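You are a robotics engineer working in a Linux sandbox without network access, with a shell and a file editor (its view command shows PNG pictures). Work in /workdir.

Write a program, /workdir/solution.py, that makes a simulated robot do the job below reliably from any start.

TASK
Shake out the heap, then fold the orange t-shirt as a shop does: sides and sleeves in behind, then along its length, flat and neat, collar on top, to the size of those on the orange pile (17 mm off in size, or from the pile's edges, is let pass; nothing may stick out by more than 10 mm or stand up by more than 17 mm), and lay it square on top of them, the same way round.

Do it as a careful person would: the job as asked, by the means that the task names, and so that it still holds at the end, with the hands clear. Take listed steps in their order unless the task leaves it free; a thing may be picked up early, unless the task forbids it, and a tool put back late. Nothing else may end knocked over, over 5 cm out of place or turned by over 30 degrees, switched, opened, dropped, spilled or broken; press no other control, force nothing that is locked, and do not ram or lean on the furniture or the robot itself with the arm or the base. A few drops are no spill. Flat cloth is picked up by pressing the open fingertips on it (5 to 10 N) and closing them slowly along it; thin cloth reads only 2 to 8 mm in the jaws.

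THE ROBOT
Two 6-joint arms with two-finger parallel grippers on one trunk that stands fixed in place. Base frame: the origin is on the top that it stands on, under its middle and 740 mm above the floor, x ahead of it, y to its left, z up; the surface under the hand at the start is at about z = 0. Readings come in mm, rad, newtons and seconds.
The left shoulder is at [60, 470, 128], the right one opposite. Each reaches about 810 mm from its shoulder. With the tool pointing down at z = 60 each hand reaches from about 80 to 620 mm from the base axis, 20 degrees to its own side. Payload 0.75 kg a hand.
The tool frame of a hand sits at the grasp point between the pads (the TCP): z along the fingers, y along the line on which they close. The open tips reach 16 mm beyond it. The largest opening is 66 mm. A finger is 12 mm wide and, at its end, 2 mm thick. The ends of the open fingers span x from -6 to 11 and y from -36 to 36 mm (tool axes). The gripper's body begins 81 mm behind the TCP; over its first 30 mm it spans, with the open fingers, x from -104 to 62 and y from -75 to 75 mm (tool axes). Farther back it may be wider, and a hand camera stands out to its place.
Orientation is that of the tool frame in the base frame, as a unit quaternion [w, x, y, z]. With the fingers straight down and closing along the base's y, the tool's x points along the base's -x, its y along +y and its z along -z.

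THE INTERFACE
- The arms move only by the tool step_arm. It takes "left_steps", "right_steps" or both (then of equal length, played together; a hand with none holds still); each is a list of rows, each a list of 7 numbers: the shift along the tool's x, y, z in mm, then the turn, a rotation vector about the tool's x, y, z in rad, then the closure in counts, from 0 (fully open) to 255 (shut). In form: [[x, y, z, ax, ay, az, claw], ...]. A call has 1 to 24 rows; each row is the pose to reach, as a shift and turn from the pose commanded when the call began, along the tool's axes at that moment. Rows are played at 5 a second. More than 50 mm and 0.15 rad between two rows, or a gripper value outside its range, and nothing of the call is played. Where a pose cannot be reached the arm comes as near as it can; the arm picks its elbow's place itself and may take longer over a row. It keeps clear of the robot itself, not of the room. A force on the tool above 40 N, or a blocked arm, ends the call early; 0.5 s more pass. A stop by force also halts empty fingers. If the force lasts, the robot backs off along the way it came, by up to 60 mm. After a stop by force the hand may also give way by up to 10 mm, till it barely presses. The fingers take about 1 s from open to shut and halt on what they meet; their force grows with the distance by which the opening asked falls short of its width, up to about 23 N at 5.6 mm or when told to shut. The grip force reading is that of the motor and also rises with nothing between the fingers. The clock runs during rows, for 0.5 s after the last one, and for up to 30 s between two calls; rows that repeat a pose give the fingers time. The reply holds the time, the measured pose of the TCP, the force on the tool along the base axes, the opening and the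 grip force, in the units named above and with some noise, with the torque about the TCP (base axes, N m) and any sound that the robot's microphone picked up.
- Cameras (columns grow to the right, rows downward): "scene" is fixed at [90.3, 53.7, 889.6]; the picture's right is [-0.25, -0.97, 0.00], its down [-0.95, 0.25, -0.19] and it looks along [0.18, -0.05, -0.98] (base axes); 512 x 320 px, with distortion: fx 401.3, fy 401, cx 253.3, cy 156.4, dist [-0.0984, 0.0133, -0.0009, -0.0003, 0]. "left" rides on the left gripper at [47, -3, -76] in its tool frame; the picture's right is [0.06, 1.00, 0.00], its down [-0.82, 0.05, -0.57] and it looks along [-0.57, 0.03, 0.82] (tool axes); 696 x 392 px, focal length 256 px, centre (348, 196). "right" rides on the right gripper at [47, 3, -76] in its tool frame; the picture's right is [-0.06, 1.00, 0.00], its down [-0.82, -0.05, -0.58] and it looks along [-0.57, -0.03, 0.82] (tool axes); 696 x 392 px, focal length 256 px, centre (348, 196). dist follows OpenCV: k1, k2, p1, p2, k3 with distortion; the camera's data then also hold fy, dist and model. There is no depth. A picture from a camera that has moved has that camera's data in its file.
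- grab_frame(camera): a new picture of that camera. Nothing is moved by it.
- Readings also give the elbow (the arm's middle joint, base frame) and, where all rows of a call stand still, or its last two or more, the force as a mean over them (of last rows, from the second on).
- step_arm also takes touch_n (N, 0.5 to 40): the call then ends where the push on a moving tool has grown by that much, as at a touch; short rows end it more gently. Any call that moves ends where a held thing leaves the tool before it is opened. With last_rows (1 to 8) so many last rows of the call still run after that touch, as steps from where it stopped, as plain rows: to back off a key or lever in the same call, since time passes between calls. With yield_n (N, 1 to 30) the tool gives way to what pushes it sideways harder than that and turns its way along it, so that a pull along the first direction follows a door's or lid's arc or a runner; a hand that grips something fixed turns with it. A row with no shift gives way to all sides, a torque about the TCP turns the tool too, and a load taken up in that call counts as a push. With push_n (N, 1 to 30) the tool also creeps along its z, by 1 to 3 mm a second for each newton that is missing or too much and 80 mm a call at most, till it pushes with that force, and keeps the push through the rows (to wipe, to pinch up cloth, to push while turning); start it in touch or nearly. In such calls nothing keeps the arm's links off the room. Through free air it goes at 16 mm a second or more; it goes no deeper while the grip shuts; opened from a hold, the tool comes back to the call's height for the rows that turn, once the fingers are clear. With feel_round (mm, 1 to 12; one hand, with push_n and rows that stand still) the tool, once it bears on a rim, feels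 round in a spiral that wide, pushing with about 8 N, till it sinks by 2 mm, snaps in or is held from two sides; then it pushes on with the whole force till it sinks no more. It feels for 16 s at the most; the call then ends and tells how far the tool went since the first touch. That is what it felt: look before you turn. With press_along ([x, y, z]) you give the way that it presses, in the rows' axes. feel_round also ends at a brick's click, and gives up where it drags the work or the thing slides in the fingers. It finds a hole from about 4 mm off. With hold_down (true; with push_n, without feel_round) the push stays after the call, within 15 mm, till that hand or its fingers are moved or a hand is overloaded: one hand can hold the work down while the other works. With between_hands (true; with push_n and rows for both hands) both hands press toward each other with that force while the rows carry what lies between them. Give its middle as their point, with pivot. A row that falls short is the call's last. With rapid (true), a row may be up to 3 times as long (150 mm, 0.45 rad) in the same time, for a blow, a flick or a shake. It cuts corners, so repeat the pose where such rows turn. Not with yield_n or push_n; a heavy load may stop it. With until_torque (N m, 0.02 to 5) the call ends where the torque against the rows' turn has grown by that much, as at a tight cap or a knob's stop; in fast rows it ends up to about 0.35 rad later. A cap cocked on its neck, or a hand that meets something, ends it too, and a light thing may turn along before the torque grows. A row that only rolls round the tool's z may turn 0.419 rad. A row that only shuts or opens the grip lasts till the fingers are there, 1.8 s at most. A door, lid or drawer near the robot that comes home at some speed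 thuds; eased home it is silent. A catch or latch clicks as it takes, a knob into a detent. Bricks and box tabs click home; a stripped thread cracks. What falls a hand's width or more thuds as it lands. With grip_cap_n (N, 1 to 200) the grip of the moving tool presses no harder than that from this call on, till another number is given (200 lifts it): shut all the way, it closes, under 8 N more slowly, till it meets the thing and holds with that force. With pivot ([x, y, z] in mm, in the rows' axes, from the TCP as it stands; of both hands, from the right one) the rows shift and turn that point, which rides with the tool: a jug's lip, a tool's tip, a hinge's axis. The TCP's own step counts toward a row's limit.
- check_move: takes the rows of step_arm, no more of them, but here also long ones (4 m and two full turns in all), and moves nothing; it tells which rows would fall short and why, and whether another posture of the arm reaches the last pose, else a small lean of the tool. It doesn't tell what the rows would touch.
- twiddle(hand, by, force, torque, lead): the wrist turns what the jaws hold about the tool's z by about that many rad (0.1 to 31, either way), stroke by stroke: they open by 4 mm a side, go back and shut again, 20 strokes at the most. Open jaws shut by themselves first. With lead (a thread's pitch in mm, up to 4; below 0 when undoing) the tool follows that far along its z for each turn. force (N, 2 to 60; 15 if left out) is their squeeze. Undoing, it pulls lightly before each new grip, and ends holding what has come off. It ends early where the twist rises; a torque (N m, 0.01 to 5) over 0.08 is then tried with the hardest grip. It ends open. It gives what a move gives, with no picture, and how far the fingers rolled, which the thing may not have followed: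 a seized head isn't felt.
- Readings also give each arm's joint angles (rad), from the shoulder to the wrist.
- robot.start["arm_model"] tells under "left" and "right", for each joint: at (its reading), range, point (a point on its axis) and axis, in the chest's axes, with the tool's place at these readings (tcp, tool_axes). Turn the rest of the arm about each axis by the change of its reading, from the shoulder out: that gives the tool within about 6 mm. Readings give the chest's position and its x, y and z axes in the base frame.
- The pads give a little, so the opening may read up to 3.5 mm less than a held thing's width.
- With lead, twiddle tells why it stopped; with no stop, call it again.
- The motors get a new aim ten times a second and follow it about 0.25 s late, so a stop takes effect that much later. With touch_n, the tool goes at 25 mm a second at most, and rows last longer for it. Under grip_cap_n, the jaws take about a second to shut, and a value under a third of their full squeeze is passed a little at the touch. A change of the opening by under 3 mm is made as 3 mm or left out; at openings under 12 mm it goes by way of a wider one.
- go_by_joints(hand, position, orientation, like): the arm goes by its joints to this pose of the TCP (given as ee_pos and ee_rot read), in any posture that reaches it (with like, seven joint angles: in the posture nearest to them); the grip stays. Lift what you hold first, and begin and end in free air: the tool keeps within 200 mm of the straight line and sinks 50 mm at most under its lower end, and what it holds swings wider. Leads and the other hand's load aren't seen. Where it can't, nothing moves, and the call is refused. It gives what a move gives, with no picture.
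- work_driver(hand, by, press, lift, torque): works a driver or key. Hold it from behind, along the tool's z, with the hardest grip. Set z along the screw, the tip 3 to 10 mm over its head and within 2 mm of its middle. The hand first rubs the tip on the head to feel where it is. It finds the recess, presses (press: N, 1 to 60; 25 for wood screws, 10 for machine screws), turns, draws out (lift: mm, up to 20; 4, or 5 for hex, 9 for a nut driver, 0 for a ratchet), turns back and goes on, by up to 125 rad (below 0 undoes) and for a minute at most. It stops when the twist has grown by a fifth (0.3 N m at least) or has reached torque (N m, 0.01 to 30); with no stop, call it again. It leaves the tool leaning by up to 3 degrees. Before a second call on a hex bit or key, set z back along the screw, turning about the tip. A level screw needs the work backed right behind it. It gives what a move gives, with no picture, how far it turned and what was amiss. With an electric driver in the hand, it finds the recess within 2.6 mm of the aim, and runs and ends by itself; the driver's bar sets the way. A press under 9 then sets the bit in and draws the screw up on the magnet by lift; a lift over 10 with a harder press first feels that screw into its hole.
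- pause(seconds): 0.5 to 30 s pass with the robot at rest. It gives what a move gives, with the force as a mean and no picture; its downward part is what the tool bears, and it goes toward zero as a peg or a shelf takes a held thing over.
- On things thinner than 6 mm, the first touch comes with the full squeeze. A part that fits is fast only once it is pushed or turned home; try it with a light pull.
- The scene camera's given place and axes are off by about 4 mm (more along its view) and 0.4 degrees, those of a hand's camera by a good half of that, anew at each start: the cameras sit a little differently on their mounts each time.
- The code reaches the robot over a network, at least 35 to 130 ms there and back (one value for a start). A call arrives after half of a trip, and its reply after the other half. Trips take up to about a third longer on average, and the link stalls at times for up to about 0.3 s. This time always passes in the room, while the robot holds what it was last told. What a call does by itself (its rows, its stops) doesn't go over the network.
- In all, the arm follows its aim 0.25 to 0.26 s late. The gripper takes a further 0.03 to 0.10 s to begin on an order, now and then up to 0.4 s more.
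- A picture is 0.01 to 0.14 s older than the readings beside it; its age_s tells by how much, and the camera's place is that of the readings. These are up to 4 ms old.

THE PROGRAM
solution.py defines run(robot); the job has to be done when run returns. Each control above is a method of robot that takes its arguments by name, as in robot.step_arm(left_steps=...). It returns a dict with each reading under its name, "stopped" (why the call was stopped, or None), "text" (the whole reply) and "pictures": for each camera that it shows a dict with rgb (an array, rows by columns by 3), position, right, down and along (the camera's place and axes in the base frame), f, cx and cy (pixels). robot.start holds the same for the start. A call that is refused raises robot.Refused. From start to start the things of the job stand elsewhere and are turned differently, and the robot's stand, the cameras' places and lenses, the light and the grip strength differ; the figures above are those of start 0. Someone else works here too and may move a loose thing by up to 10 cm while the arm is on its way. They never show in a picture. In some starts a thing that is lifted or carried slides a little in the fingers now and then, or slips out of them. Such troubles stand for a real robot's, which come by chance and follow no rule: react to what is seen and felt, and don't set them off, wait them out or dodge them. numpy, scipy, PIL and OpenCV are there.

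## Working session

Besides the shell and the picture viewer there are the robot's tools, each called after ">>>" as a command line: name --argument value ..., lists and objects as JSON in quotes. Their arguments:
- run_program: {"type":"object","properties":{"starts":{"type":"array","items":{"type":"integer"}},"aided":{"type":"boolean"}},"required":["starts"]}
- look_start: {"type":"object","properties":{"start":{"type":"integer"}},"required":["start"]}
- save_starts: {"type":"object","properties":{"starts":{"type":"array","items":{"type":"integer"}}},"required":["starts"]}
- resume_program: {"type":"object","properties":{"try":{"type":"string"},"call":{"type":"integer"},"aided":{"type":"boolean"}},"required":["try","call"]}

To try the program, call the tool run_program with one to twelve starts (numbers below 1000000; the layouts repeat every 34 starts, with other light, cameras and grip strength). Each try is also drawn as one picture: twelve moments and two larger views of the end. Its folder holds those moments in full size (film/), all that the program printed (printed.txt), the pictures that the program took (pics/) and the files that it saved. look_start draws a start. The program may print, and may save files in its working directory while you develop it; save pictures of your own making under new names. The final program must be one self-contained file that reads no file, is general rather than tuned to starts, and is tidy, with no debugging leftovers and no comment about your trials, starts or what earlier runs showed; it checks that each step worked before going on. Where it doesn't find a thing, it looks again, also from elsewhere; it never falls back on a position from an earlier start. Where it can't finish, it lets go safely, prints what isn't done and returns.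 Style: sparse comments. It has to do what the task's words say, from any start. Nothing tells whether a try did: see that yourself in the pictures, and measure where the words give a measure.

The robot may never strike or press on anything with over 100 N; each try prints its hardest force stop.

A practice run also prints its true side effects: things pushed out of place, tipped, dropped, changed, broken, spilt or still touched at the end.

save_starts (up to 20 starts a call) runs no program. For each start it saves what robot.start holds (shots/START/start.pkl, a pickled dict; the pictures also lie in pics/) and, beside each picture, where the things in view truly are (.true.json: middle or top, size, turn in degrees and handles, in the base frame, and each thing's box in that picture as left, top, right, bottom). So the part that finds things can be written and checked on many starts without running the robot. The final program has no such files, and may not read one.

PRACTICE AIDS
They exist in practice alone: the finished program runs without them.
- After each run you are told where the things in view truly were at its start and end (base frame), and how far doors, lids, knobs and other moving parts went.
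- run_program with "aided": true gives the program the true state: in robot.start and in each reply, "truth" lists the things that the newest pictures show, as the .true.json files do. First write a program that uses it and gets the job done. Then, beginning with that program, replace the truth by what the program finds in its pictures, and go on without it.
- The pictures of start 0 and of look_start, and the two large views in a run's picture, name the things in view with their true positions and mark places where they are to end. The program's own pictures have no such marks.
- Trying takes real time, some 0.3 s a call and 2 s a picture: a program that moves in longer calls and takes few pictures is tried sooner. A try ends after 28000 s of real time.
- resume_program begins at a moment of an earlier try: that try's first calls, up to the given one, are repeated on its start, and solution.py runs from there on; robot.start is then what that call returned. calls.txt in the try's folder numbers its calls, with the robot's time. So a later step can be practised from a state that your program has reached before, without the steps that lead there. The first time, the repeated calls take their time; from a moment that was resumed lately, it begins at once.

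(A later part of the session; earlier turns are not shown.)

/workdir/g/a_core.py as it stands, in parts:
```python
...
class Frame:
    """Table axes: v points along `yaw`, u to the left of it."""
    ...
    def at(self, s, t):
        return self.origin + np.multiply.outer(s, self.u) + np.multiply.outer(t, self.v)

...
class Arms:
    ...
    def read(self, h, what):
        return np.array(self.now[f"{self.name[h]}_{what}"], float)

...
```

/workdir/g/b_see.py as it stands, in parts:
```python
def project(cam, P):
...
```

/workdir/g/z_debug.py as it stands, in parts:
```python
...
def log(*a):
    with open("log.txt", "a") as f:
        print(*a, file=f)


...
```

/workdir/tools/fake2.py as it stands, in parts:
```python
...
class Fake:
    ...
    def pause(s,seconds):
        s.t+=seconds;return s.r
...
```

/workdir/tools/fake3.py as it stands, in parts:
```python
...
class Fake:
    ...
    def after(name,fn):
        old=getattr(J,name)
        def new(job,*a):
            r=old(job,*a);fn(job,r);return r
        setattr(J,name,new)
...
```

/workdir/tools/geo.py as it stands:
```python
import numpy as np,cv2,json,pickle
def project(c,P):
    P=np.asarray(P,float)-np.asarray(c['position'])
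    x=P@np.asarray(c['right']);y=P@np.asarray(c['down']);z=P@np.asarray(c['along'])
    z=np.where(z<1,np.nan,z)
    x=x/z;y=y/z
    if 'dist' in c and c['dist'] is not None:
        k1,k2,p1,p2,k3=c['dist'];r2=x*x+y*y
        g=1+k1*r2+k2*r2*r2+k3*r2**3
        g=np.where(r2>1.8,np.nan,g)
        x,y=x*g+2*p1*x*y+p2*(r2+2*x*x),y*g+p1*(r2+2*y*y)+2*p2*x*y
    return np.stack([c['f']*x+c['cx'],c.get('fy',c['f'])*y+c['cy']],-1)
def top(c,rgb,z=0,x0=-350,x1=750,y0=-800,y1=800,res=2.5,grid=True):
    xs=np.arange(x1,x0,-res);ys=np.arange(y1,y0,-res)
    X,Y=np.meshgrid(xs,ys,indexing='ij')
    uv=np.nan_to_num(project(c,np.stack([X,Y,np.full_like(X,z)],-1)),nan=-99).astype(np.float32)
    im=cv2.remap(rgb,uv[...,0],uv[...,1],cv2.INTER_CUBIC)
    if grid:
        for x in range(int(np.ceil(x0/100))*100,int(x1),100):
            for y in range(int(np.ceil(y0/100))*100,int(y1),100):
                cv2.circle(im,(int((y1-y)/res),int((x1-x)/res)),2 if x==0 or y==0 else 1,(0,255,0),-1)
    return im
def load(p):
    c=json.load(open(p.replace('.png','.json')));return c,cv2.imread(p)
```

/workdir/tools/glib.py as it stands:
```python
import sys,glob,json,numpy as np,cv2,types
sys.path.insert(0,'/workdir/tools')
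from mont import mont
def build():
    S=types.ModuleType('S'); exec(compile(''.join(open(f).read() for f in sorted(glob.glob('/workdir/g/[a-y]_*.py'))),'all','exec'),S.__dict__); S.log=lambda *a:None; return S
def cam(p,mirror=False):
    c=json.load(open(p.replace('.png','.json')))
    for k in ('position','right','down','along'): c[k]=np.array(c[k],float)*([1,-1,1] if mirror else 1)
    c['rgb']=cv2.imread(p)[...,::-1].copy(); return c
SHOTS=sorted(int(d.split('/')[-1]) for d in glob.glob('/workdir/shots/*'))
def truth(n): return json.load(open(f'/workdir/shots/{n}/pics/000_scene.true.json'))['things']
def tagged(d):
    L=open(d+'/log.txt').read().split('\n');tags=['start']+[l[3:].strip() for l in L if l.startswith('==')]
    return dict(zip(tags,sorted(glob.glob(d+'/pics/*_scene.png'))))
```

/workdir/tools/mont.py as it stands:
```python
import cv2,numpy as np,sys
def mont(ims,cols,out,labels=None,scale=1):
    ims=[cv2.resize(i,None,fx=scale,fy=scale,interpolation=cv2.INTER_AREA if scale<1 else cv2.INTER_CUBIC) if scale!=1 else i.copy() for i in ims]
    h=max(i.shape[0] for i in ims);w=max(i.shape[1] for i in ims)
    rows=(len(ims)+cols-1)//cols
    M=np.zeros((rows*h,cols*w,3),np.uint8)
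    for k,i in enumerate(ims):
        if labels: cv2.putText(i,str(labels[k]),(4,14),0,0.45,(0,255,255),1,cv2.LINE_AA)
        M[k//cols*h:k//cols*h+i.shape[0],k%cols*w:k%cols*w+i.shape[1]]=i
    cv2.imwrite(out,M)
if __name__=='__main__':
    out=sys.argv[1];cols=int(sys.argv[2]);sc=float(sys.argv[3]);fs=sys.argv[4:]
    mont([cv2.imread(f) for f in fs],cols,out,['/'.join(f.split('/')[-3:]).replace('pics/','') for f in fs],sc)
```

```bash
cd /workdir && cat >> tools/glib.py <<'E'
def tags(d):
    """[(tag, scene picture path, last truth line)] of a run in the new log format"""
    L=open(d+'/log.txt').read().split('\n');fs=sorted(glob.glob(d+'/pics/*_scene.png'));out=[];tr=''
    for i,l in enumerate(L):
        if l.startswith('    truth'): tr=l
        if l.startswith('=='):
            t,n=l[3:].rsplit(' ',1);out.append((t,fs[int(n)],tr))
    return out
def runs(pat): return sorted([d for g in pat.split(',') for d in glob.glob('/workdir/runs/'+g)],key=lambda d:(d.split('/')[-1][:3],int(d.split('start')[-1])))
def mirrored(d): return 'mirrored True' in open(d+'/log.txt').read()
def data(d): return [json.loads(l) for l in open(d+'/data.jsonl')]
E
cat > tools/grid.py <<'E'
import sys; sys.path.insert(0,'/workdir/tools')
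from geo import *; from mont import mont; import glib
# grid.py '016_*' 'tag,tag#1,tag#-1' x0 x1 y0 y1 res cols [z]: tagged scene pictures, in the mirrored world
want=sys.argv[2].split(','); a=[float(v) for v in sys.argv[3:]];ims=[];lab=[]
for d in glib.runs(sys.argv[1]):
    T=glib.tags(d)
    for t in want:
        t,_,n=t.partition('#');ks=[x for x in T if x[0]==t]
        if ks and len(ks)>int(n or 0):
            _,f,tr=ks[int(n or 0)];c=glib.cam(f,glib.mirrored(d))
            ims.append(top(c,c['rgb'][...,::-1].copy(),a[6] if len(a)>6 else 0,*a[:5])); lab.append(d.split('start')[-1]+' '+t+' '+tr.split('top ')[-1])
mont(ims,int(a[5]),'/workdir/view/a.png',lab)
E
python3 tools/grid.py '016_*' 'flat,flat#-1,strip,stack' 0 600 -220 480 2.8 8
```

```text
(no output)
```

View /workdir/view/a.png

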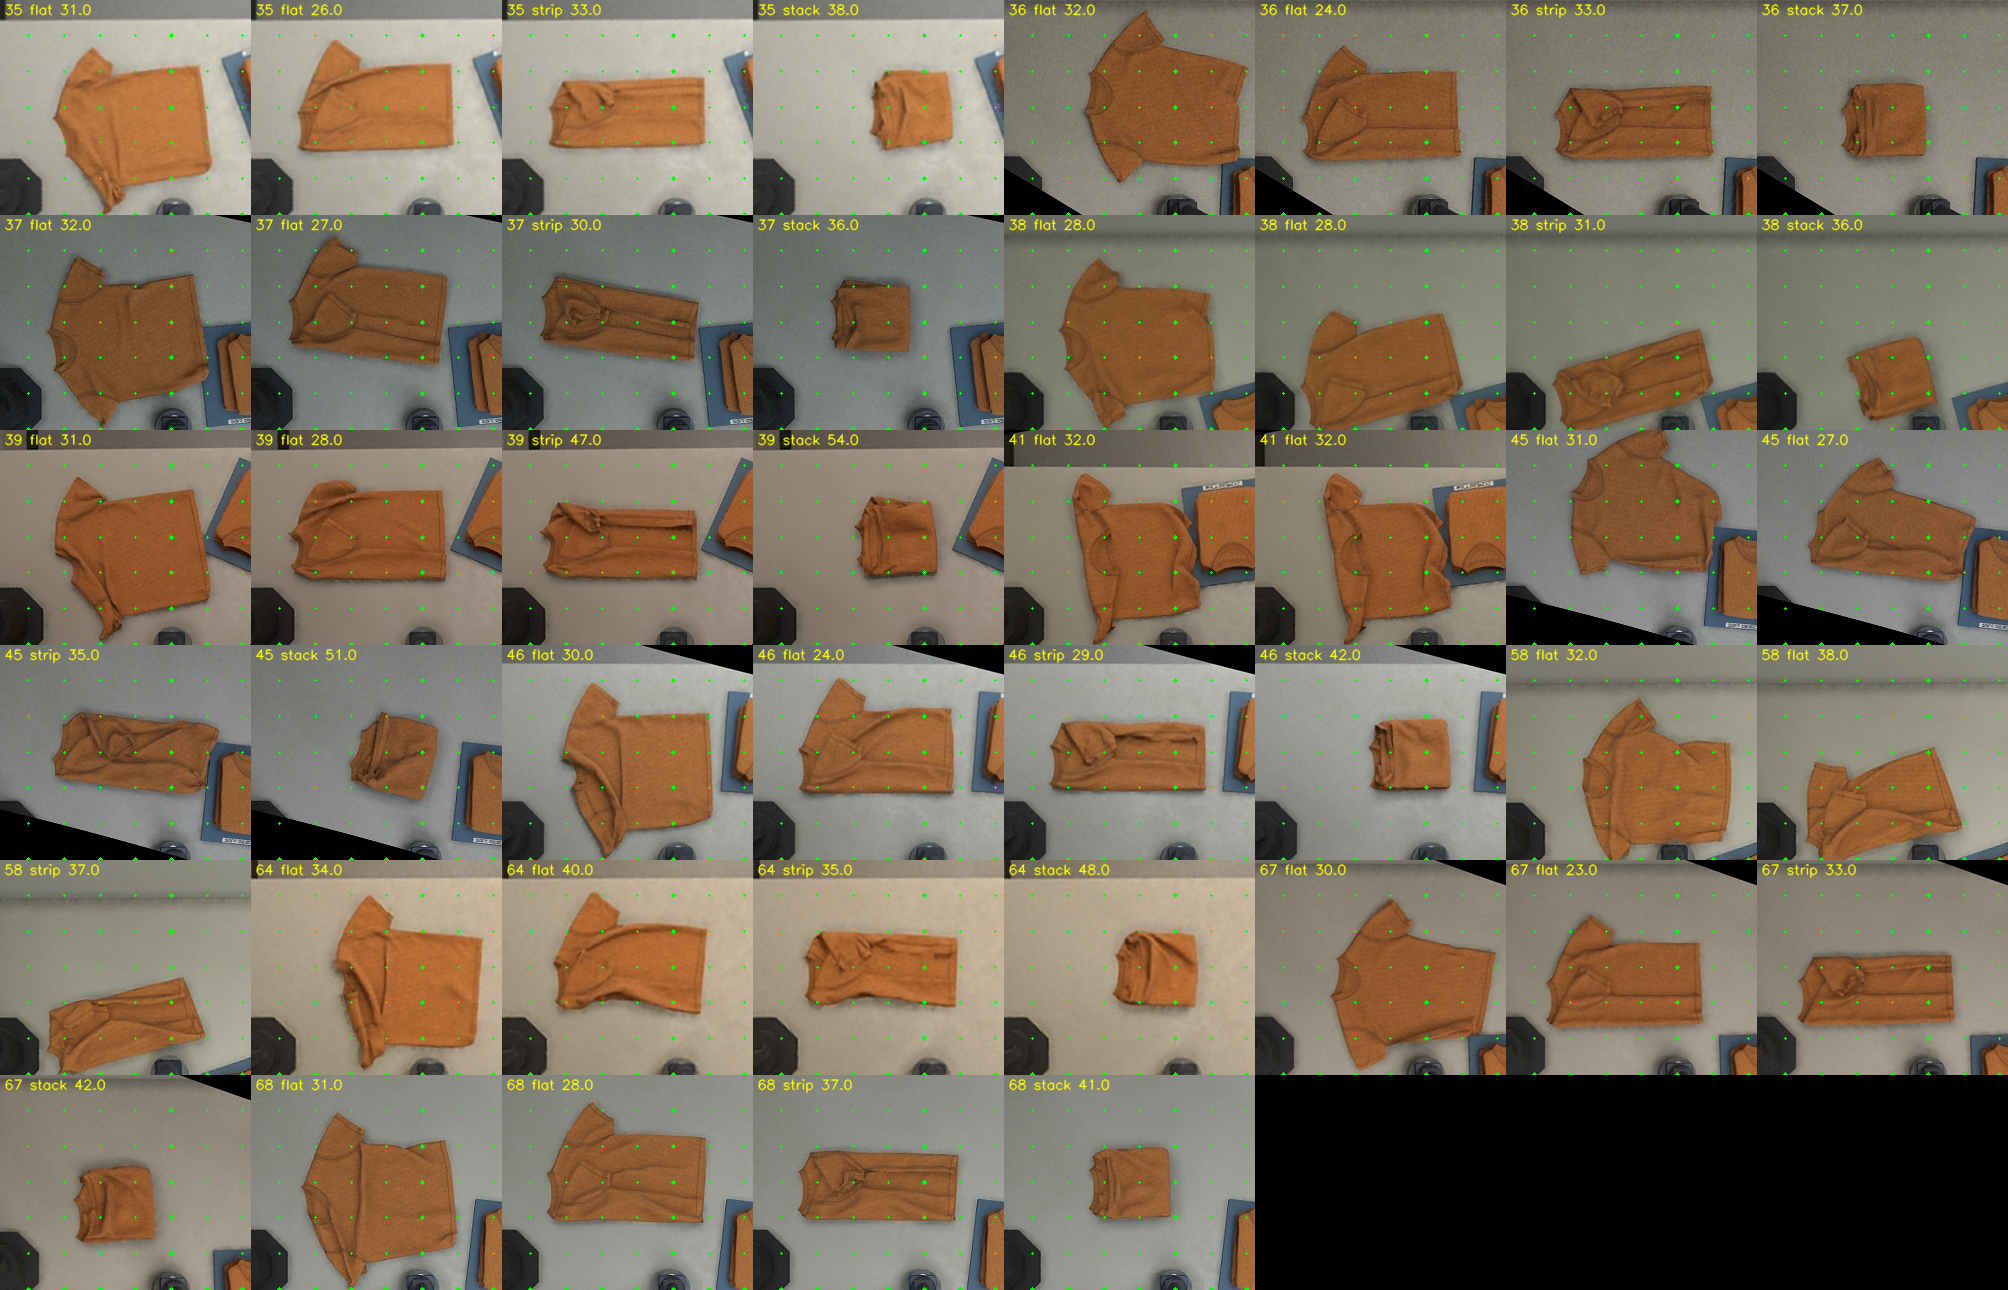

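```bash
cd /workdir && cat > tools/endv.py <<'E'
import sys; sys.path.insert(0,'/workdir/tools')
from mont import mont; import glib,cv2,glob,numpy as np
S=glib.build()
# endv.py pat tags cols: pictures in the true pile's frame (collar up), at z
def pile(d,which=-1):
    P=[t for r in glib.data(d) for t in (r.get('truth') or []) if t['name'].startswith('folded') and t['centre'][2]>30]
    p=P[which];return S.Frame(p['centre'][:2],np.radians(p['yaw']+90))
def view(c,F,z,r=190,res=1.0,box=True):
    k=np.arange(r,-r,-res);T,Sx=np.meshgrid(k,k,indexing='ij');P=F.at(Sx,T)
    uv=S.project(c,np.concatenate([P,np.full(P.shape[:-1]+(1,),z)],-1)).astype(np.float32)
    im=cv2.remap(c['rgb'][...,::-1].copy(),uv,None,cv2.INTER_CUBIC)
    if box:
        for (a,b),col in (((94.5,114.5),(0,255,0)),):
            cv2.rectangle(im,(int((r-a)/res),int((r-b)/res)),(int((r+a)/res),int((r+b)/res)),col,1)
    return im
if __name__=='__main__':
    ims=[];lab=[]
    for d in glib.runs(sys.argv[1]):
        T=glib.tags(d)
        if not any(x[0]=='laid' for x in T): continue
        F=pile(d);n=d.split('start')[-1]
        for t in sys.argv[2].split(','):
            if t=='over':
                f=sorted(glob.glob(d+'/pics/*_'+('left' if glib.mirrored(d) else 'right')+'.png'))[-1];tr=T[-1][2]
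            else:
                x=[x for x in T if x[0]==t]
                if not x: continue
                _,f,tr=x[-1]
            ims.append(view(glib.cam(f),F,65));lab.append(n+' '+t+' '+tr.split('top ')[-1])
    mont(ims,int(sys.argv[3]),'/workdir/view/a.png',lab)
E
python3 tools/endv.py '016_*' 'laid,end,over' 6
```

```text
(no output)
```

View /workdir/view/a.png

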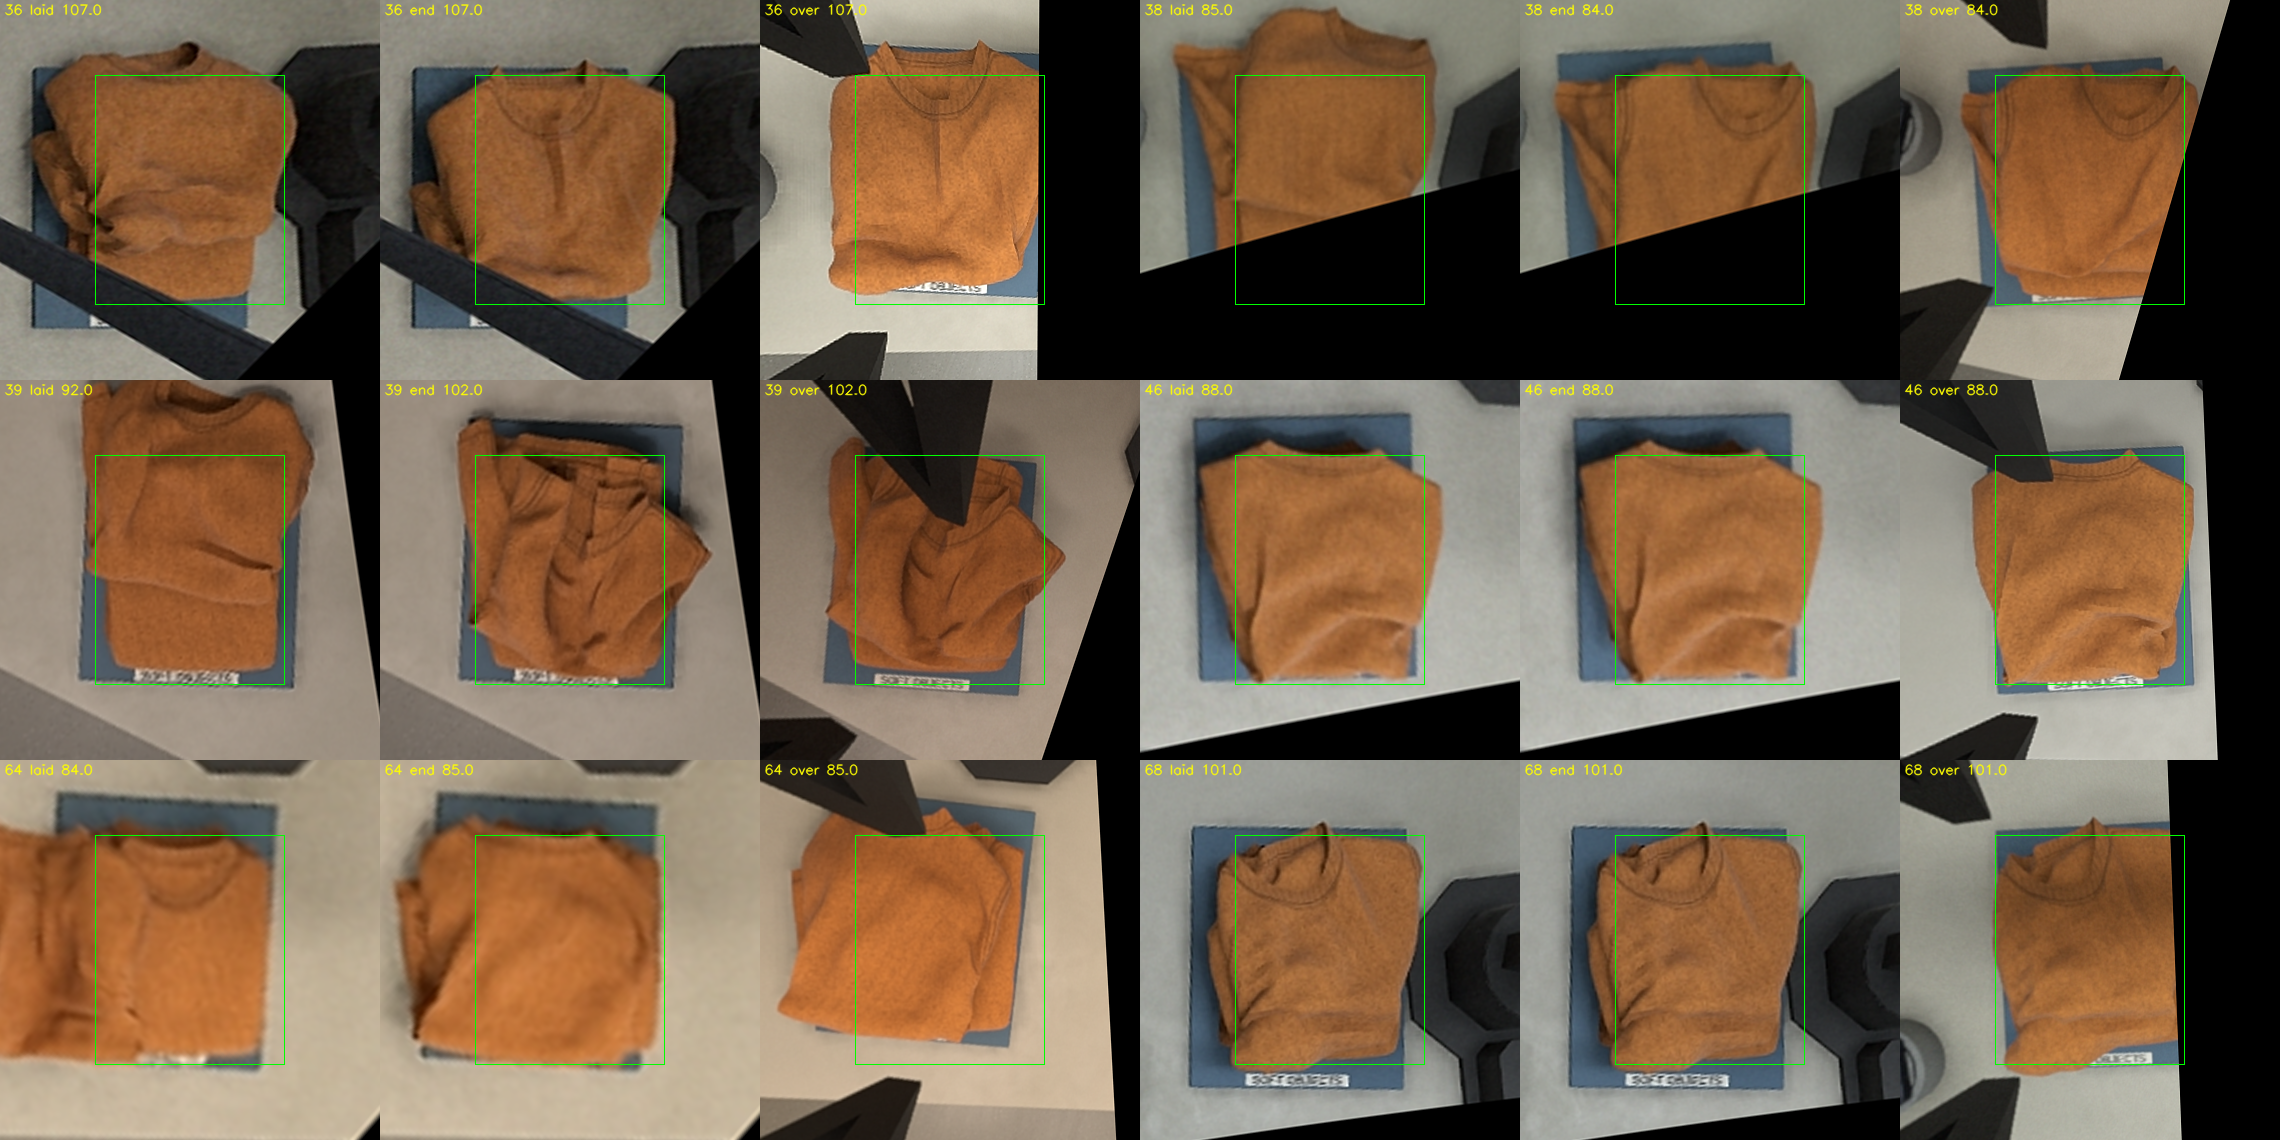

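```bash
cd /workdir && cat > tools/after.py <<'E'
import sys; sys.path.insert(0,'/workdir/tools')
from mont import mont; import glib,cv2,glob
# after.py pat tag k0,k1,.. cols scale: the k-th pictures after a tagged scene picture
ims=[];lab=[]
for d in glib.runs(sys.argv[1]):
    fs=sorted(glob.glob(d+'/pics/*.png'));x=[x for x in glib.tags(d) if x[0]==sys.argv[2]]
    if not x: continue
    i=fs.index(x[-1][1])
    for k in map(int,sys.argv[3].split(',')):
        if i+k<len(fs): ims.append(cv2.resize(cv2.imread(fs[i+k]),(696,392)));lab.append(d.split('start')[-1]+' '+fs[i+k].split('/')[-1])
mont(ims,int(sys.argv[4]),'/workdir/view/a.png',lab,float(sys.argv[5]))
E
python3 tools/after.py '016_start68,016_start46,016_start38,016_start39,016_start35' stack 3,4,5,6,7 5 0.58; sed -n '/== stack/,$p' runs/016_start68/log.txt | cut -c1-200
```

```text
== stack 11
stack 222 190
landing short 0 0 cost 16
    strain 12
[t=139.1 r=2526] 21r  | l [21,-165,96] e[0,0,7] op 65.9 F[1,-2,3] | r [8,-317,96] e[2,1,-1] op 65.5 F[-1,0,4]
    truth [[341,214,15],[255,207,15],[348,134,7],[266,120,12],[276,222,2]] open 0.27 top 41.0
[t=140.6 r=2532] 3r  | l [21,-165,190] e[0,1,-30] op 65.9 F[1,2,-4] | r [5,-309,182] e[3,-2,-6] op 65.5 F[-1,-1,-4]
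    truth [[341,214,15],[255,207,15],[348,134,7],[266,120,12],[276,222,2]] open 0.27 top 41.0
    sight {'left': ([21.0, -165.0, 62.0], [4.0, -12.0], np.float64(-0.134)), 'right': ([8.0, -317.0, 62.0], [16.0, 6.0], np.float64(-0.037))}
[t=144.7 r=2540] 18r  | l [300,530,250] e[-5,1,-10] op 65.9 F[-5,-2,-4] | r [300,-530,250] e[-3,-1,-2] op 65.5 F[-4,2,-5]
    truth [[341,214,15],[255,207,15],[348,134,7],[266,120,12],[276,222,2]] open 0.27 top 41.0
    strain 10
[t=149.6 r=2549] 21r  | l [363,27,33] e[-1,-1,1] op 59.0 F[0,-2,2] | r [219,20,33] e[6,1,10] op 59.8 F[0,2,4]
    truth [[341,214,15],[255,207,15],[348,134,7],[266,120,12],[276,222,2]] open 0.27 top 41.0
    align left [-12. -12.] rim None
    align right [ -3. -16.] rim -0.2
[t=153.7 r=2675] 17r ['push_n'] | l [358,24,13] e[6,5,-5] op 8.6 F[-4,9,9] | r [203,12,13] e[13,7,-7] op 2.5 F[-3,-4,10]
    truth [[361,194,14],[264,201,15],[353,123,7],[271,114,12],[286,214,2]] open 0.25 top 40.0
[t=154.7 r=2713] 2r  | l [361,28,45] e[-2,3,-14] op 7.6 F[-4,9,-3] | r [215,18,45] e[1,-6,-17] op 2.5 F[0,-1,-5]
    truth [[356,194,14],[257,197,17],[350,123,7],[268,111,12],[281,212,2]] open 0.26 top 58.0
GRIP left op 7.6 in 21 side -3
GRIP right op 2.5 in 20 side 1
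[t=157.3 r=2806] 9r  | l [360,148,310] e[0,-3,-14] op 7.6 F[0,0,-6] | r [212,139,310] e[-1,2,-21] op 2.5 F[0,18,6]
    truth [[389,184,145],[257,174,116],[350,157,179],[277,150,198],[298,155,92]] open 0.1 top 321.0
[t=161.5 r=2938] 18r  | l [236,-191,310] e[-2,4,0] op 7.2 F[-4,5,-3] | r [232,-332,310] e[-4,-1,0] op 2.2 F[1,5,5]
    truth [[213,-225,165],[201,-333,119],[221,-263,127],[211,-248,249],[255,-247,124]] open 0.12 top 338.0
== hung 12
[t=162.8 r=2976] 3r  | l [236,-191,260] e[1,3,1] op 7.2 F[-6,13,-6] | r [232,-332,260] e[-4,-3,-1] op 2.2 F[3,3,5]
    truth [[231,-212,108],[205,-337,66],[229,-265,76],[223,-251,189],[270,-241,69]] open 0.12 top 286.0
[t=163.8 r=2999] 2r  | l [235,-194,259] e[1,3,0] op 7.2 F[-7,16,-7] | r [236,-328,262] e[-5,-6,-2] op 2.2 F[-3,-2,-2]
    truth [[233,-216,106],[209,-340,67],[234,-268,76],[225,-253,188],[272,-245,68]] open 0.12 top 285.0
[t=166.8 r=3099] 12r  | l [31,-173,75] e[3,0,-1] op 7.2 F[2,-7,2] | r [28,-314,75] e[2,0,-1] op 2.2 F[0,-1,3]
    truth [[149,-178,53],[164,-331,53],[197,-261,58],[88,-254,71],[218,-224,56]] open 0.27 top 103.0
[t=167.7 r=3140] 2r  | l [21,-172,63] e[8,-2,6] op 7.2 F[1,-6,6] | r [19,-313,63] e[1,1,-2] op 2.2 F[1,1,4]
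    truth [[145,-177,53],[154,-332,53],[190,-263,58],[84,-256,73],[211,-228,57]] open 0.27 top 102.0
== landed 13
[t=169.2 r=3222] 4r  | l [-10,-169,74] e[9,-1,-10] op 40.3 F[3,-13,3] | r [-1,-311,77] e[5,-1,-7] op 40.0 F[5,-3,-1]
    truth [[141,-176,52],[156,-334,53],[190,-263,58],[81,-255,75],[209,-225,52]] open 0.28 top 98.0
[t=170.4 r=3260] 3r  | l [-10,-169,164] e[0,2,-30] op 40.3 F[1,1,-5] | r [-1,-311,167] e[2,-2,-12] op 40.0 F[1,1,-5]
    truth [[142,-176,52],[157,-334,53],[191,-264,58],[82,-256,75],[210,-225,52]] open 0.29 top 101.0
[t=174.6 r=3275] 18r  | l [300,530,250] e[-5,1,-4] op 63.4 F[-6,-1,-4] | r [300,-530,250] e[-5,-3,-6] op 65.9 F[-5,3,-6]
    truth [[142,-176,52],[157,-334,53],[191,-264,58],[82,-256,75],[210,-225,52]] open 0.29 top 101.0
== laid 14
[t=177.6 r=3282] 12r  | r [99,-248,330] e[-5,-9,-3] op 65.9 F[1,-5,-7]
    truth [[142,-176,52],[157,-334,53],[191,-264,58],[82,-256,75],[210,-225,52]] open 0.29 top 101.0
[t=180.2 r=3287] 10r  | r [300,-530,250] e[-8,-1,-7] op 65.9 F[-4,2,-5]
    truth [[142,-176,52],[157,-334,53],[191,-264,58],[82,-256,75],[210,-225,52]] open 0.29 top 101.0
== end 15
```

View /workdir/view/a.png

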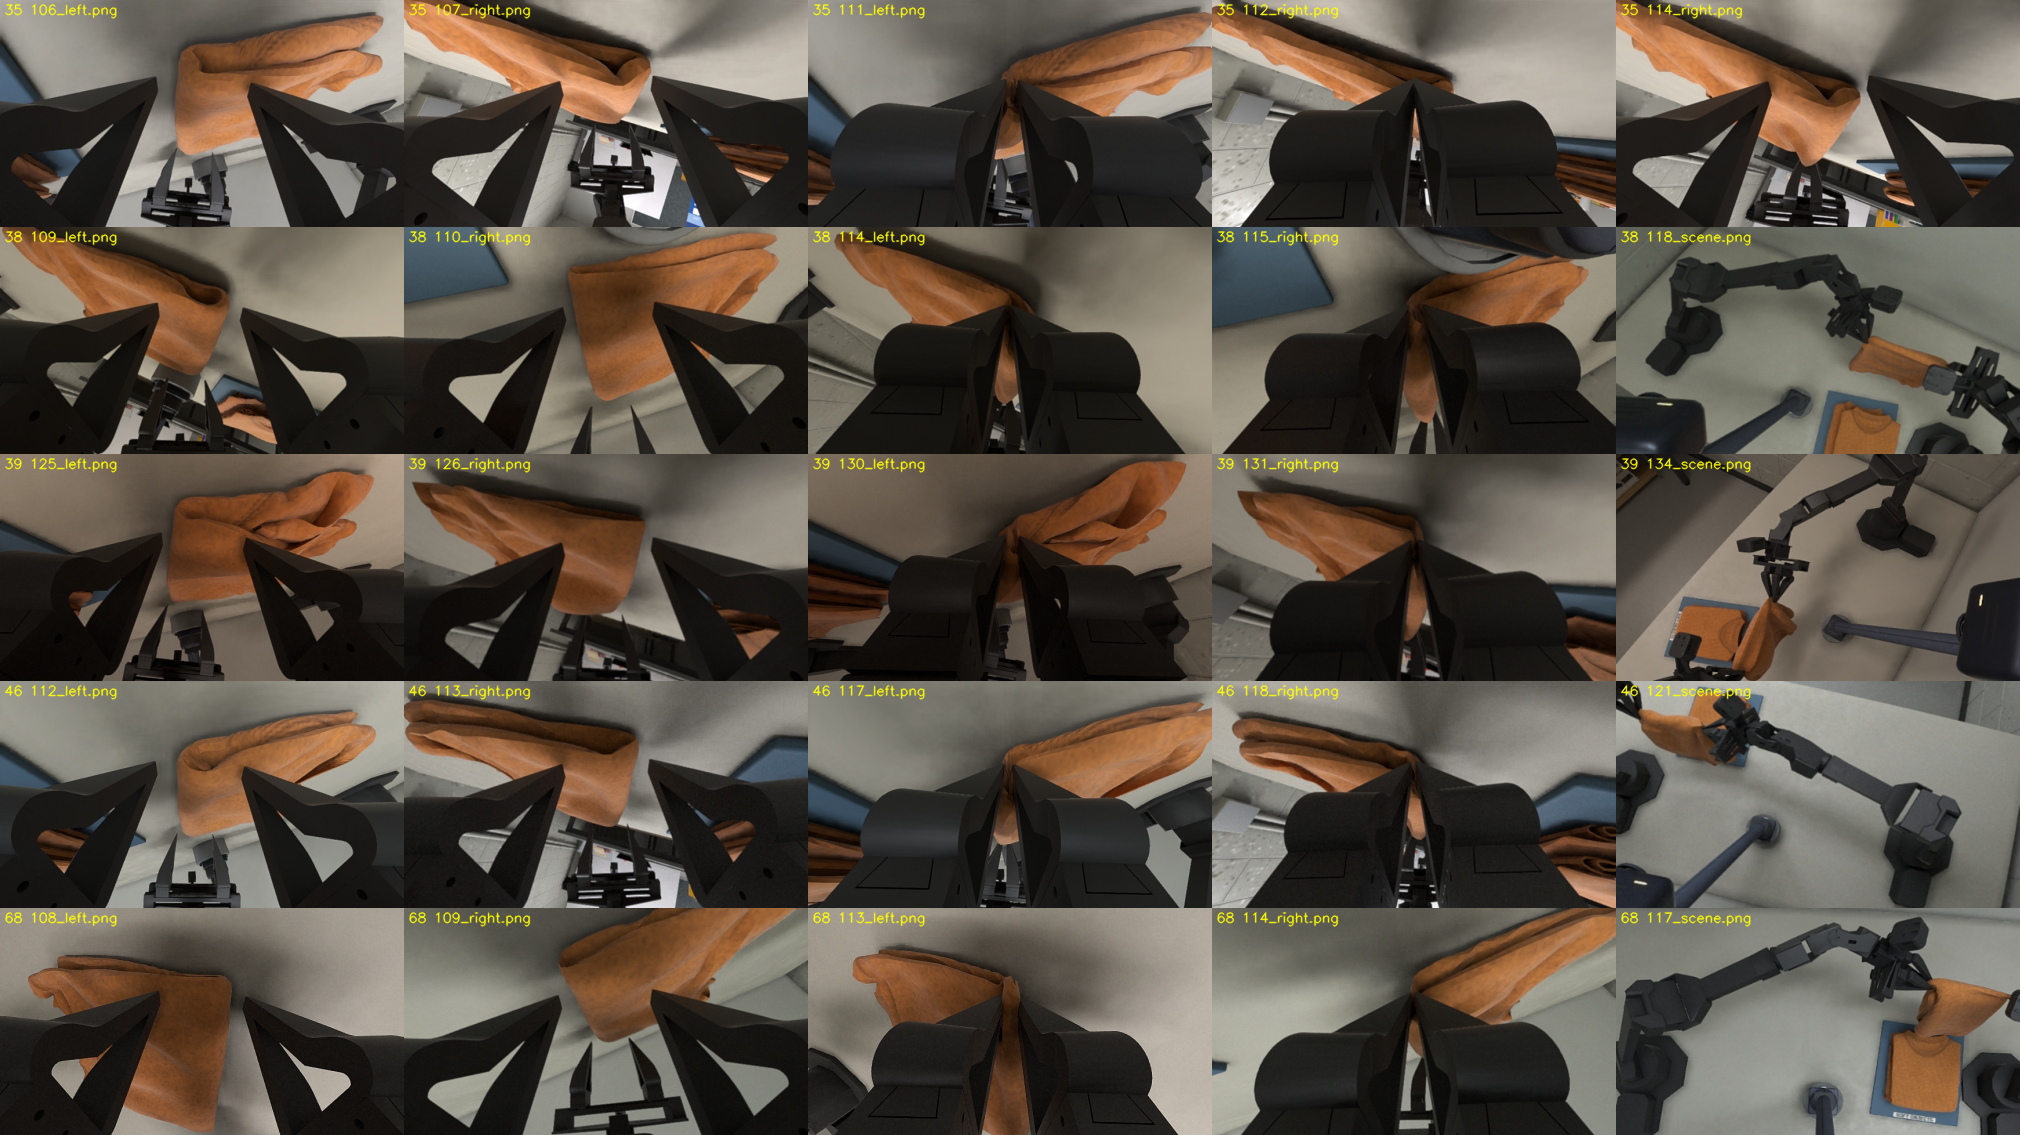

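```bash
cd /workdir && for n in 46 36 38 64 39; do echo "## $n"; sed -n '/== stack/,/== laid/p' runs/016_start$n/log.txt | grep -v 'strain\|sight\|align\|landing\|TIGHT\|  !' | awk '/^\[t=/{a=$0; next} /truth/{print a " ##" $2 " " $6; next} {print}' | sed 's/ r=[0-9]*//; s/F\[[^]]*\]//g' | tail -13 | head -11 | cut -c1-230; done
```

```text
## 46
GRIP left op 2.6 in 14 side 7
[t=168.8] 11r  | l [200,76,310] e[-2,-4,-11] op 2.6  | r [369,93,310] e[4,3,-32] op 4.6  ##[[387,161,144],[226,117,109],[329,124,156],[277,124,181],[279,96,92]] 306.0
[t=173.5] 20r  | l [203,-163,310] e[-5,1,-4] op 2.6  | r [187,-305,310] e[8,-4,-4] op 4.0  ##[[195,-337,144],[210,-142,112],[204,-251,131],[211,-228,180],[167,-239,102]] 330.0
== hung 12
[t=174.6] 2r  | l [203,-163,258] e[-1,0,6] op 2.6  | r [187,-305,258] e[7,-4,-1] op 4.0  ##[[198,-332,94],[216,-136,71],[209,-244,85],[216,-226,134],[174,-230,57]] 281.0
[t=175.6] 2r  | l [204,-163,252] e[-4,0,6] op 2.6  | r [180,-301,259] e[7,-5,-4] op 4.0  ##[[188,-334,94],[212,-140,63],[200,-248,80],[209,-228,129],[164,-234,53]] 280.0
[t=178.5] 11r  | l [405,-180,75] e[-4,2,-1] op 2.6  | r [390,-322,75] e[-1,0,-2] op 4.0  ##[[253,-342,54],[274,-141,14],[238,-244,56],[290,-235,60],[208,-235,52]] 97.0
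[t=179.5] 2r  | l [416,-182,63] e[-5,0,0] op 2.6  | r [398,-323,64] e[-1,1,0] op 5.0  ##[[257,-342,55],[279,-137,17],[243,-242,56],[293,-235,61],[216,-233,56]] 89.0
== landed 13
[t=181.2] 4r  | l [439,-185,75] e[-3,-1,-2] op 40.6  | r [417,-325,78] e[1,0,-4] op 40.3  ##[[260,-346,53],[275,-142,15],[242,-246,56],[292,-238,59],[214,-238,55]] 88.0
[t=182.5] 3r  | l [439,-185,165] e[-1,-1,-30] op 40.6  | r [417,-325,168] e[4,-2,-20] op 40.3  ##[[260,-346,53],[275,-142,15],[242,-246,57],[292,-238,60],[214,-238,55]] 88.0
## 36
GRIP right op 2.4 in 14 side 6
[t=161.2] 9r  | l [340,148,310] e[-2,-3,-13] op 6.6  | r [163,159,310] e[-5,2,-26] op 2.4  ##[[371,176,140],[195,190,95],[306,147,141],[266,163,174],[277,135,78]] 318.0
[t=165.2] 16r  | l [223,-188,310] e[-3,1,0] op 5.9  | r [195,-326,310] e[-7,-1,8] op 2.4  ##[[217,-163,159],[147,-330,119],[202,-266,122],[189,-259,206],[262,-248,112]] 343.0
== hung 12
[t=166.0] 1r  | l [223,-188,272] e[-1,1,4] op 5.9  | r [195,-326,272] e[-6,-3,10] op 2.4  ##[[212,-165,124],[150,-330,82],[205,-267,87],[193,-261,172],[264,-250,77]] 308.0
[t=167.0] 2r  | l [224,-189,268] e[-2,2,0] op 5.9  | r [201,-323,262] e[-7,-4,10] op 2.4  ##[[214,-162,116],[155,-327,72],[206,-263,77],[195,-259,161],[268,-245,68]] 300.0
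[t=170.0] 12r  | l [7,-169,76] e[6,1,-13] op 5.2  | r [-22,-307,76] e[-2,-5,10] op 2.4  ##[[95,-144,18],[114,-327,46],[142,-277,21],[92,-246,61],[161,-249,6]] 97.0
[t=171.0] 2r  | l [-6,-169,75] e[7,1,-13] op 5.2  | r [-27,-302,52] e[-6,-4,11] op 2.4  ##[[88,-140,15],[112,-328,49],[140,-279,25],[89,-246,61],[160,-251,8]] 95.0
== landed 13
[t=172.6] 4r  | l [-38,-167,87] e[5,4,-25] op 39.9  | r [-47,-300,67] e[-1,-5,7] op 39.5  ##[[77,-128,13],[111,-329,48],[139,-277,24],[86,-240,61],[164,-241,11]] 94.0
[t=173.8] 3r  | l [-38,-167,177] e[0,1,-34] op 39.9  | r [-47,-300,157] e[-4,-5,0] op 39.5  ##[[78,-128,12],[112,-329,47],[140,-278,23],[86,-241,61],[163,-243,9]] 107.0
## 38
GRIP right op 7.7 in 22 side -3
[t=163.1] 9r  | l [209,158,310] e[5,-5,-9] op 2.6  | r [53,109,310] e[3,-2,-23] op 7.4  ##[[222,172,129],[94,138,121],[166,141,174],[104,134,220],[128,122,107]] 331.0
[t=166.7] 15r  | l [189,-100,310] e[2,1,-2] op 2.6  | r [215,-271,310] e[3,-4,-2] op 6.0  ##[[183,-92,135],[224,-241,128],[212,-173,174],[196,-208,213],[234,-220,118]] 335.0
== hung 12
[t=167.9] 3r  | l [189,-100,199] e[4,-1,5] op 2.6  | r [215,-271,199] e[3,-6,0] op 6.0  ##[[185,-87,30],[218,-240,20],[211,-175,65],[196,-206,104],[228,-219,10]] 228.0
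[t=168.9] 2r  | l [185,-99,194] e[7,0,-1] op 2.6  | r [212,-264,199] e[2,-9,-1] op 6.0  ##[[190,-87,19],[221,-245,17],[210,-181,56],[192,-207,96],[232,-225,8]] 224.0
[t=171.6] 10r  | l [-25,-146,73] e[9,1,0] op 2.6  | r [1,-317,73] e[10,-1,-1] op 6.0  ##[[114,-67,6],[163,-273,8],[124,-212,30],[98,-214,47],[180,-264,2]] 100.0
[t=172.6] 2r  | l [-41,-148,62] e[10,3,-4] op 2.6  | r [-16,-317,63] e[12,-2,-4] op 6.2  ##[[105,-70,6],[151,-272,13],[114,-212,41],[89,-215,54],[162,-265,2]] 89.0
== landed 13
[t=174.2] 4r  | l [-72,-154,73] e[7,1,-4] op 40.3  | r [-35,-321,78] e[9,-4,-4] op 40.3  ##[[102,-70,8],[148,-270,10],[112,-211,41],[89,-215,54],[162,-261,2]] 83.0
[t=175.5] 3r  | l [-72,-154,163] e[5,0,-24] op 40.3  | r [-35,-321,168] e[6,-6,-8] op 40.3  ##[[99,-69,10],[148,-270,10],[112,-212,41],[89,-215,54],[162,-262,2]] 85.0
## 64
GRIP left op 4.2 in 17 side 0
[t=154.8] 10r  | l [209,106,310] e[-6,-2,-9] op 4.2  | r [379,99,310] e[2,2,-27] op 6.6  ##[[381,178,146],[238,143,144],[339,128,174],[296,142,193],[275,117,98]] 326.0
[t=160.0] 20r  | l [162,-183,310] e[-6,2,-5] op 3.7  | r [180,-326,310] e[3,-3,0] op 4.8  ##[[206,-343,143],[181,-196,145],[175,-277,164],[195,-258,188],[146,-241,109]] 336.0
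== hung 12
[t=161.0] 2r  | l [162,-183,263] e[-4,0,1] op 3.7  | r [180,-326,263] e[-1,-4,6] op 4.8  ##[[196,-348,100],[178,-198,103],[172,-279,122],[192,-263,144],[144,-243,67]] 295.0
[t=162.0] 2r  | l [166,-183,262] e[-5,0,-2] op 3.7  | r [181,-323,257] e[0,-3,4] op 4.8  ##[[197,-342,92],[181,-191,99],[174,-272,115],[195,-258,138],[148,-235,62]] 290.0
[t=166.8] 17r  | l [395,-176,75] e[-4,5,1] op 4.0  | r [413,-319,75] e[-4,-2,1] op 5.1  ##[[275,-337,52],[290,-185,2],[278,-268,20],[305,-273,21],[220,-250,14]] 100.0
[t=167.8] 2r  | l [406,-181,61] e[-4,6,1] op 4.0  | r [425,-317,61] e[-5,-1,8] op 6.4  ##[[281,-337,53],[293,-186,2],[282,-269,21],[308,-275,20],[225,-252,18]] 87.0
== landed 13
[t=169.7] 4r  | l [426,-182,75] e[-3,3,-1] op 39.8  | r [444,-316,75] e[-1,-1,2] op 40.5  ##[[278,-323,52],[294,-188,2],[279,-269,21],[307,-277,17],[229,-249,2]] 84.0
[t=170.9] 3r  | l [426,-182,165] e[-3,3,-36] op 39.8  | r [444,-316,165] e[-1,-2,-15] op 40.5  ##[[278,-323,52],[294,-188,2],[279,-269,21],[307,-277,17],[229,-249,2]] 84.0
## 39
GRIP left op 3.4 in 18 side 1
[t=189.7] 10r  | l [211,97,310] e[0,-3,-11] op 3.4  | r [384,140,310] e[6,1,-25] op 7.7  ##[[239,133,108],[373,194,149],[384,173,249],[361,139,180],[317,128,100]] 315.0
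[t=194.5] 20r  | l [158,-67,310] e[-2,3,0] op 3.4  | r [111,-212,310] e[5,-3,-3] op 4.7  ##[[142,-62,123],[130,-214,150],[138,-232,255],[142,-171,171],[115,-154,118]] 333.0
== hung 13
[t=195.8] 3r  | l [158,-67,209] e[-2,2,8] op 3.4  | r [111,-212,209] e[4,-5,0] op 4.7  ##[[142,-60,33],[130,-214,54],[135,-233,159],[147,-170,77],[122,-151,24]] 240.0
[t=196.8] 2r  | l [160,-69,202] e[-2,1,7] op 3.4  | r [107,-207,210] e[4,-5,-2] op 4.7  ##[[146,-66,24],[125,-215,53],[130,-230,158],[144,-173,73],[119,-156,19]] 233.0
[t=199.4] 10r  | l [344,-150,73] e[-2,2,2] op 3.4  | r [298,-295,73] e[-2,-1,0] op 4.7  ##[[220,-69,4],[190,-248,20],[262,-283,50],[201,-205,29],[173,-186,2]] 106.0
[t=200.4] 2r  | l [352,-155,60] e[-2,1,3] op 3.4  | r [306,-296,62] e[-2,-1,0] op 4.7  ##[[227,-70,3],[192,-250,26],[265,-283,50],[202,-206,33],[181,-189,2]] 96.0
== landed 14
[t=202.1] 4r  | l [370,-165,75] e[-1,2,0] op 40.6  | r [325,-304,76] e[0,-1,-1] op 39.6  ##[[227,-71,2],[192,-250,24],[264,-283,51],[202,-206,30],[180,-189,2]] 92.0
[t=203.3] 3r  | l [370,-165,165] e[-1,0,-32] op 40.6  | r [325,-304,166] e[1,-2,-11] op 39.6  ##[[227,-71,2],[192,-250,24],[264,-283,51],[202,-206,30],[180,-189,2]] 92.0
```

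```bash
cd /workdir && cp solution.py src/general1.py && cat > solution.py <<'E'
import time
def run(robot):
    print(time.strftime("%H:%M:%S"))
    for k in range(4):
        robot.pause(seconds=1)
    print(time.strftime("%H:%M:%S"), list(robot.start.keys()))
E
grep -n '' runs/016_start46/calls.txt | sed -n '1,8p;105,118p' | cut -c1-150
```

```text
1:1 3.0 s step_arm
2:2 3.1 s grab_frame
3:3 3.3 s grab_frame
4:4 5.9 s step_arm
5:5 6.0 s grab_frame
6:6 8.4 s step_arm
7:7 8.5 s grab_frame
8:8 10.5 s grab_frame
105:105 179.5 s step_arm
106:106 179.6 s grab_frame
107:107 179.7 s grab_frame
108:108 179.8 s grab_frame
109:109 181.2 s step_arm
110:110 182.5 s step_arm
111:111 186.7 s step_arm
112:112 186.8 s grab_frame
113:113 189.4 s step_arm
114:114 189.5 s grab_frame
115:115 191.7 s step_arm
116:116 191.8 s grab_frame
```

>>> resume_program --try "016_start46" --call 3

```text
start 46: the program ran to its end; ended at 10 s after 4 calls; force stops 0; side effects: none; picture: runs/017_start46/film.png
truly, at the start (base frame, mm): orange t-shirt middle [171.0, -88.0, 32.0], its own corners (two of the hem, then the upper outer ends) [[251.0, -87.0, 1.0], [177.0, -92.0, 1.0], [126.0, 13.0, 1.0], [223.0, -168.0, 1.0]], the middle of its top edge [87.0, -62.0, 5.0], 21% lying open; folded orange t-shirt middle [321.0, 254.0, 39.0], turned 95.0 degrees; folded orange t-shirt middle [309.0, 246.0, 18.0], turned 93.0 degrees; shirt board middle [325.0, 249.0, 4.0], turned 94.0 degrees
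truly, at the end (base frame, mm): orange t-shirt middle [171.0, -88.0, 32.0], its own corners (two of the hem, then the upper outer ends) [[251.0, -87.0, 1.0], [177.0, -92.0, 1.0], [126.0, 13.0, 1.0], [223.0, -168.0, 1.0]], the middle of its top edge [87.0, -62.0, 5.0], 21% lying open; folded orange t-shirt middle [321.0, 254.0, 39.0], turned 95.0 degrees; folded orange t-shirt middle [309.0, 246.0, 18.0], turned 93.0 degrees; shirt board middle [325.0, 249.0, 4.0], turned 94.0 degrees
05:15:50
05:15:56 ['stopped', 'text', 'time', 'left_ee_pos', 'left_ee_rot', 'left_force', 'left_wrist_torque', 'left_opening', 'left_finger_force', 'left_joint angles', 'left_elbow', 'right_ee_pos', 'right_ee_rot', 'right_force', 'right_wrist_torque', 'right_opening', 'right_finger_force', 'right_joint angles', 'right_elbow', 'chest position', 'chest axes', 'taken', 'pictures', 'arm_model']
```

>>> resume_program --try "016_start68" --call 3

```text
start 68: the program ran to its end; ended at 9 s after 4 calls; force stops 0; side effects: none; picture: runs/018_start68/film.png
truly, at the start (base frame, mm): orange t-shirt middle [296.0, 54.0, 32.0], its own corners (two of the hem, then the upper outer ends) [[225.0, 17.0, 1.0], [288.0, 54.0, 1.0], [382.0, -17.0, 1.0], [214.0, 101.0, 1.0]], the middle of its top edge [382.0, 68.0, 5.0], 21% lying open; folded orange t-shirt middle [99.0, -257.0, 39.0], turned -95.0 degrees; folded orange t-shirt middle [109.0, -259.0, 18.0], turned -98.0 degrees; shirt board middle [96.0, -252.0, 4.0], turned -97.0 degrees
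truly, at the end (base frame, mm): orange t-shirt middle [296.0, 54.0, 32.0], its own corners (two of the hem, then the upper outer ends) [[225.0, 17.0, 1.0], [288.0, 54.0, 1.0], [382.0, -17.0, 1.0], [214.0, 101.0, 1.0]], the middle of its top edge [382.0, 68.0, 5.0], 21% lying open; folded orange t-shirt middle [99.0, -257.0, 39.0], turned -95.0 degrees; folded orange t-shirt middle [109.0, -259.0, 18.0], turned -98.0 degrees; shirt board middle [96.0, -252.0, 4.0], turned -97.0 degrees
05:16:41
05:16:46 ['stopped', 'text', 'time', 'left_ee_pos', 'left_ee_rot', 'left_force', 'left_wrist_torque', 'left_opening', 'left_finger_force', 'left_joint angles', 'left_elbow', 'right_ee_pos', 'right_ee_rot', 'right_force', 'right_wrist_torque', 'right_opening', 'right_finger_force', 'right_joint angles', 'right_elbow', 'chest position', 'chest axes', 'taken', 'pictures', 'arm_model']
```

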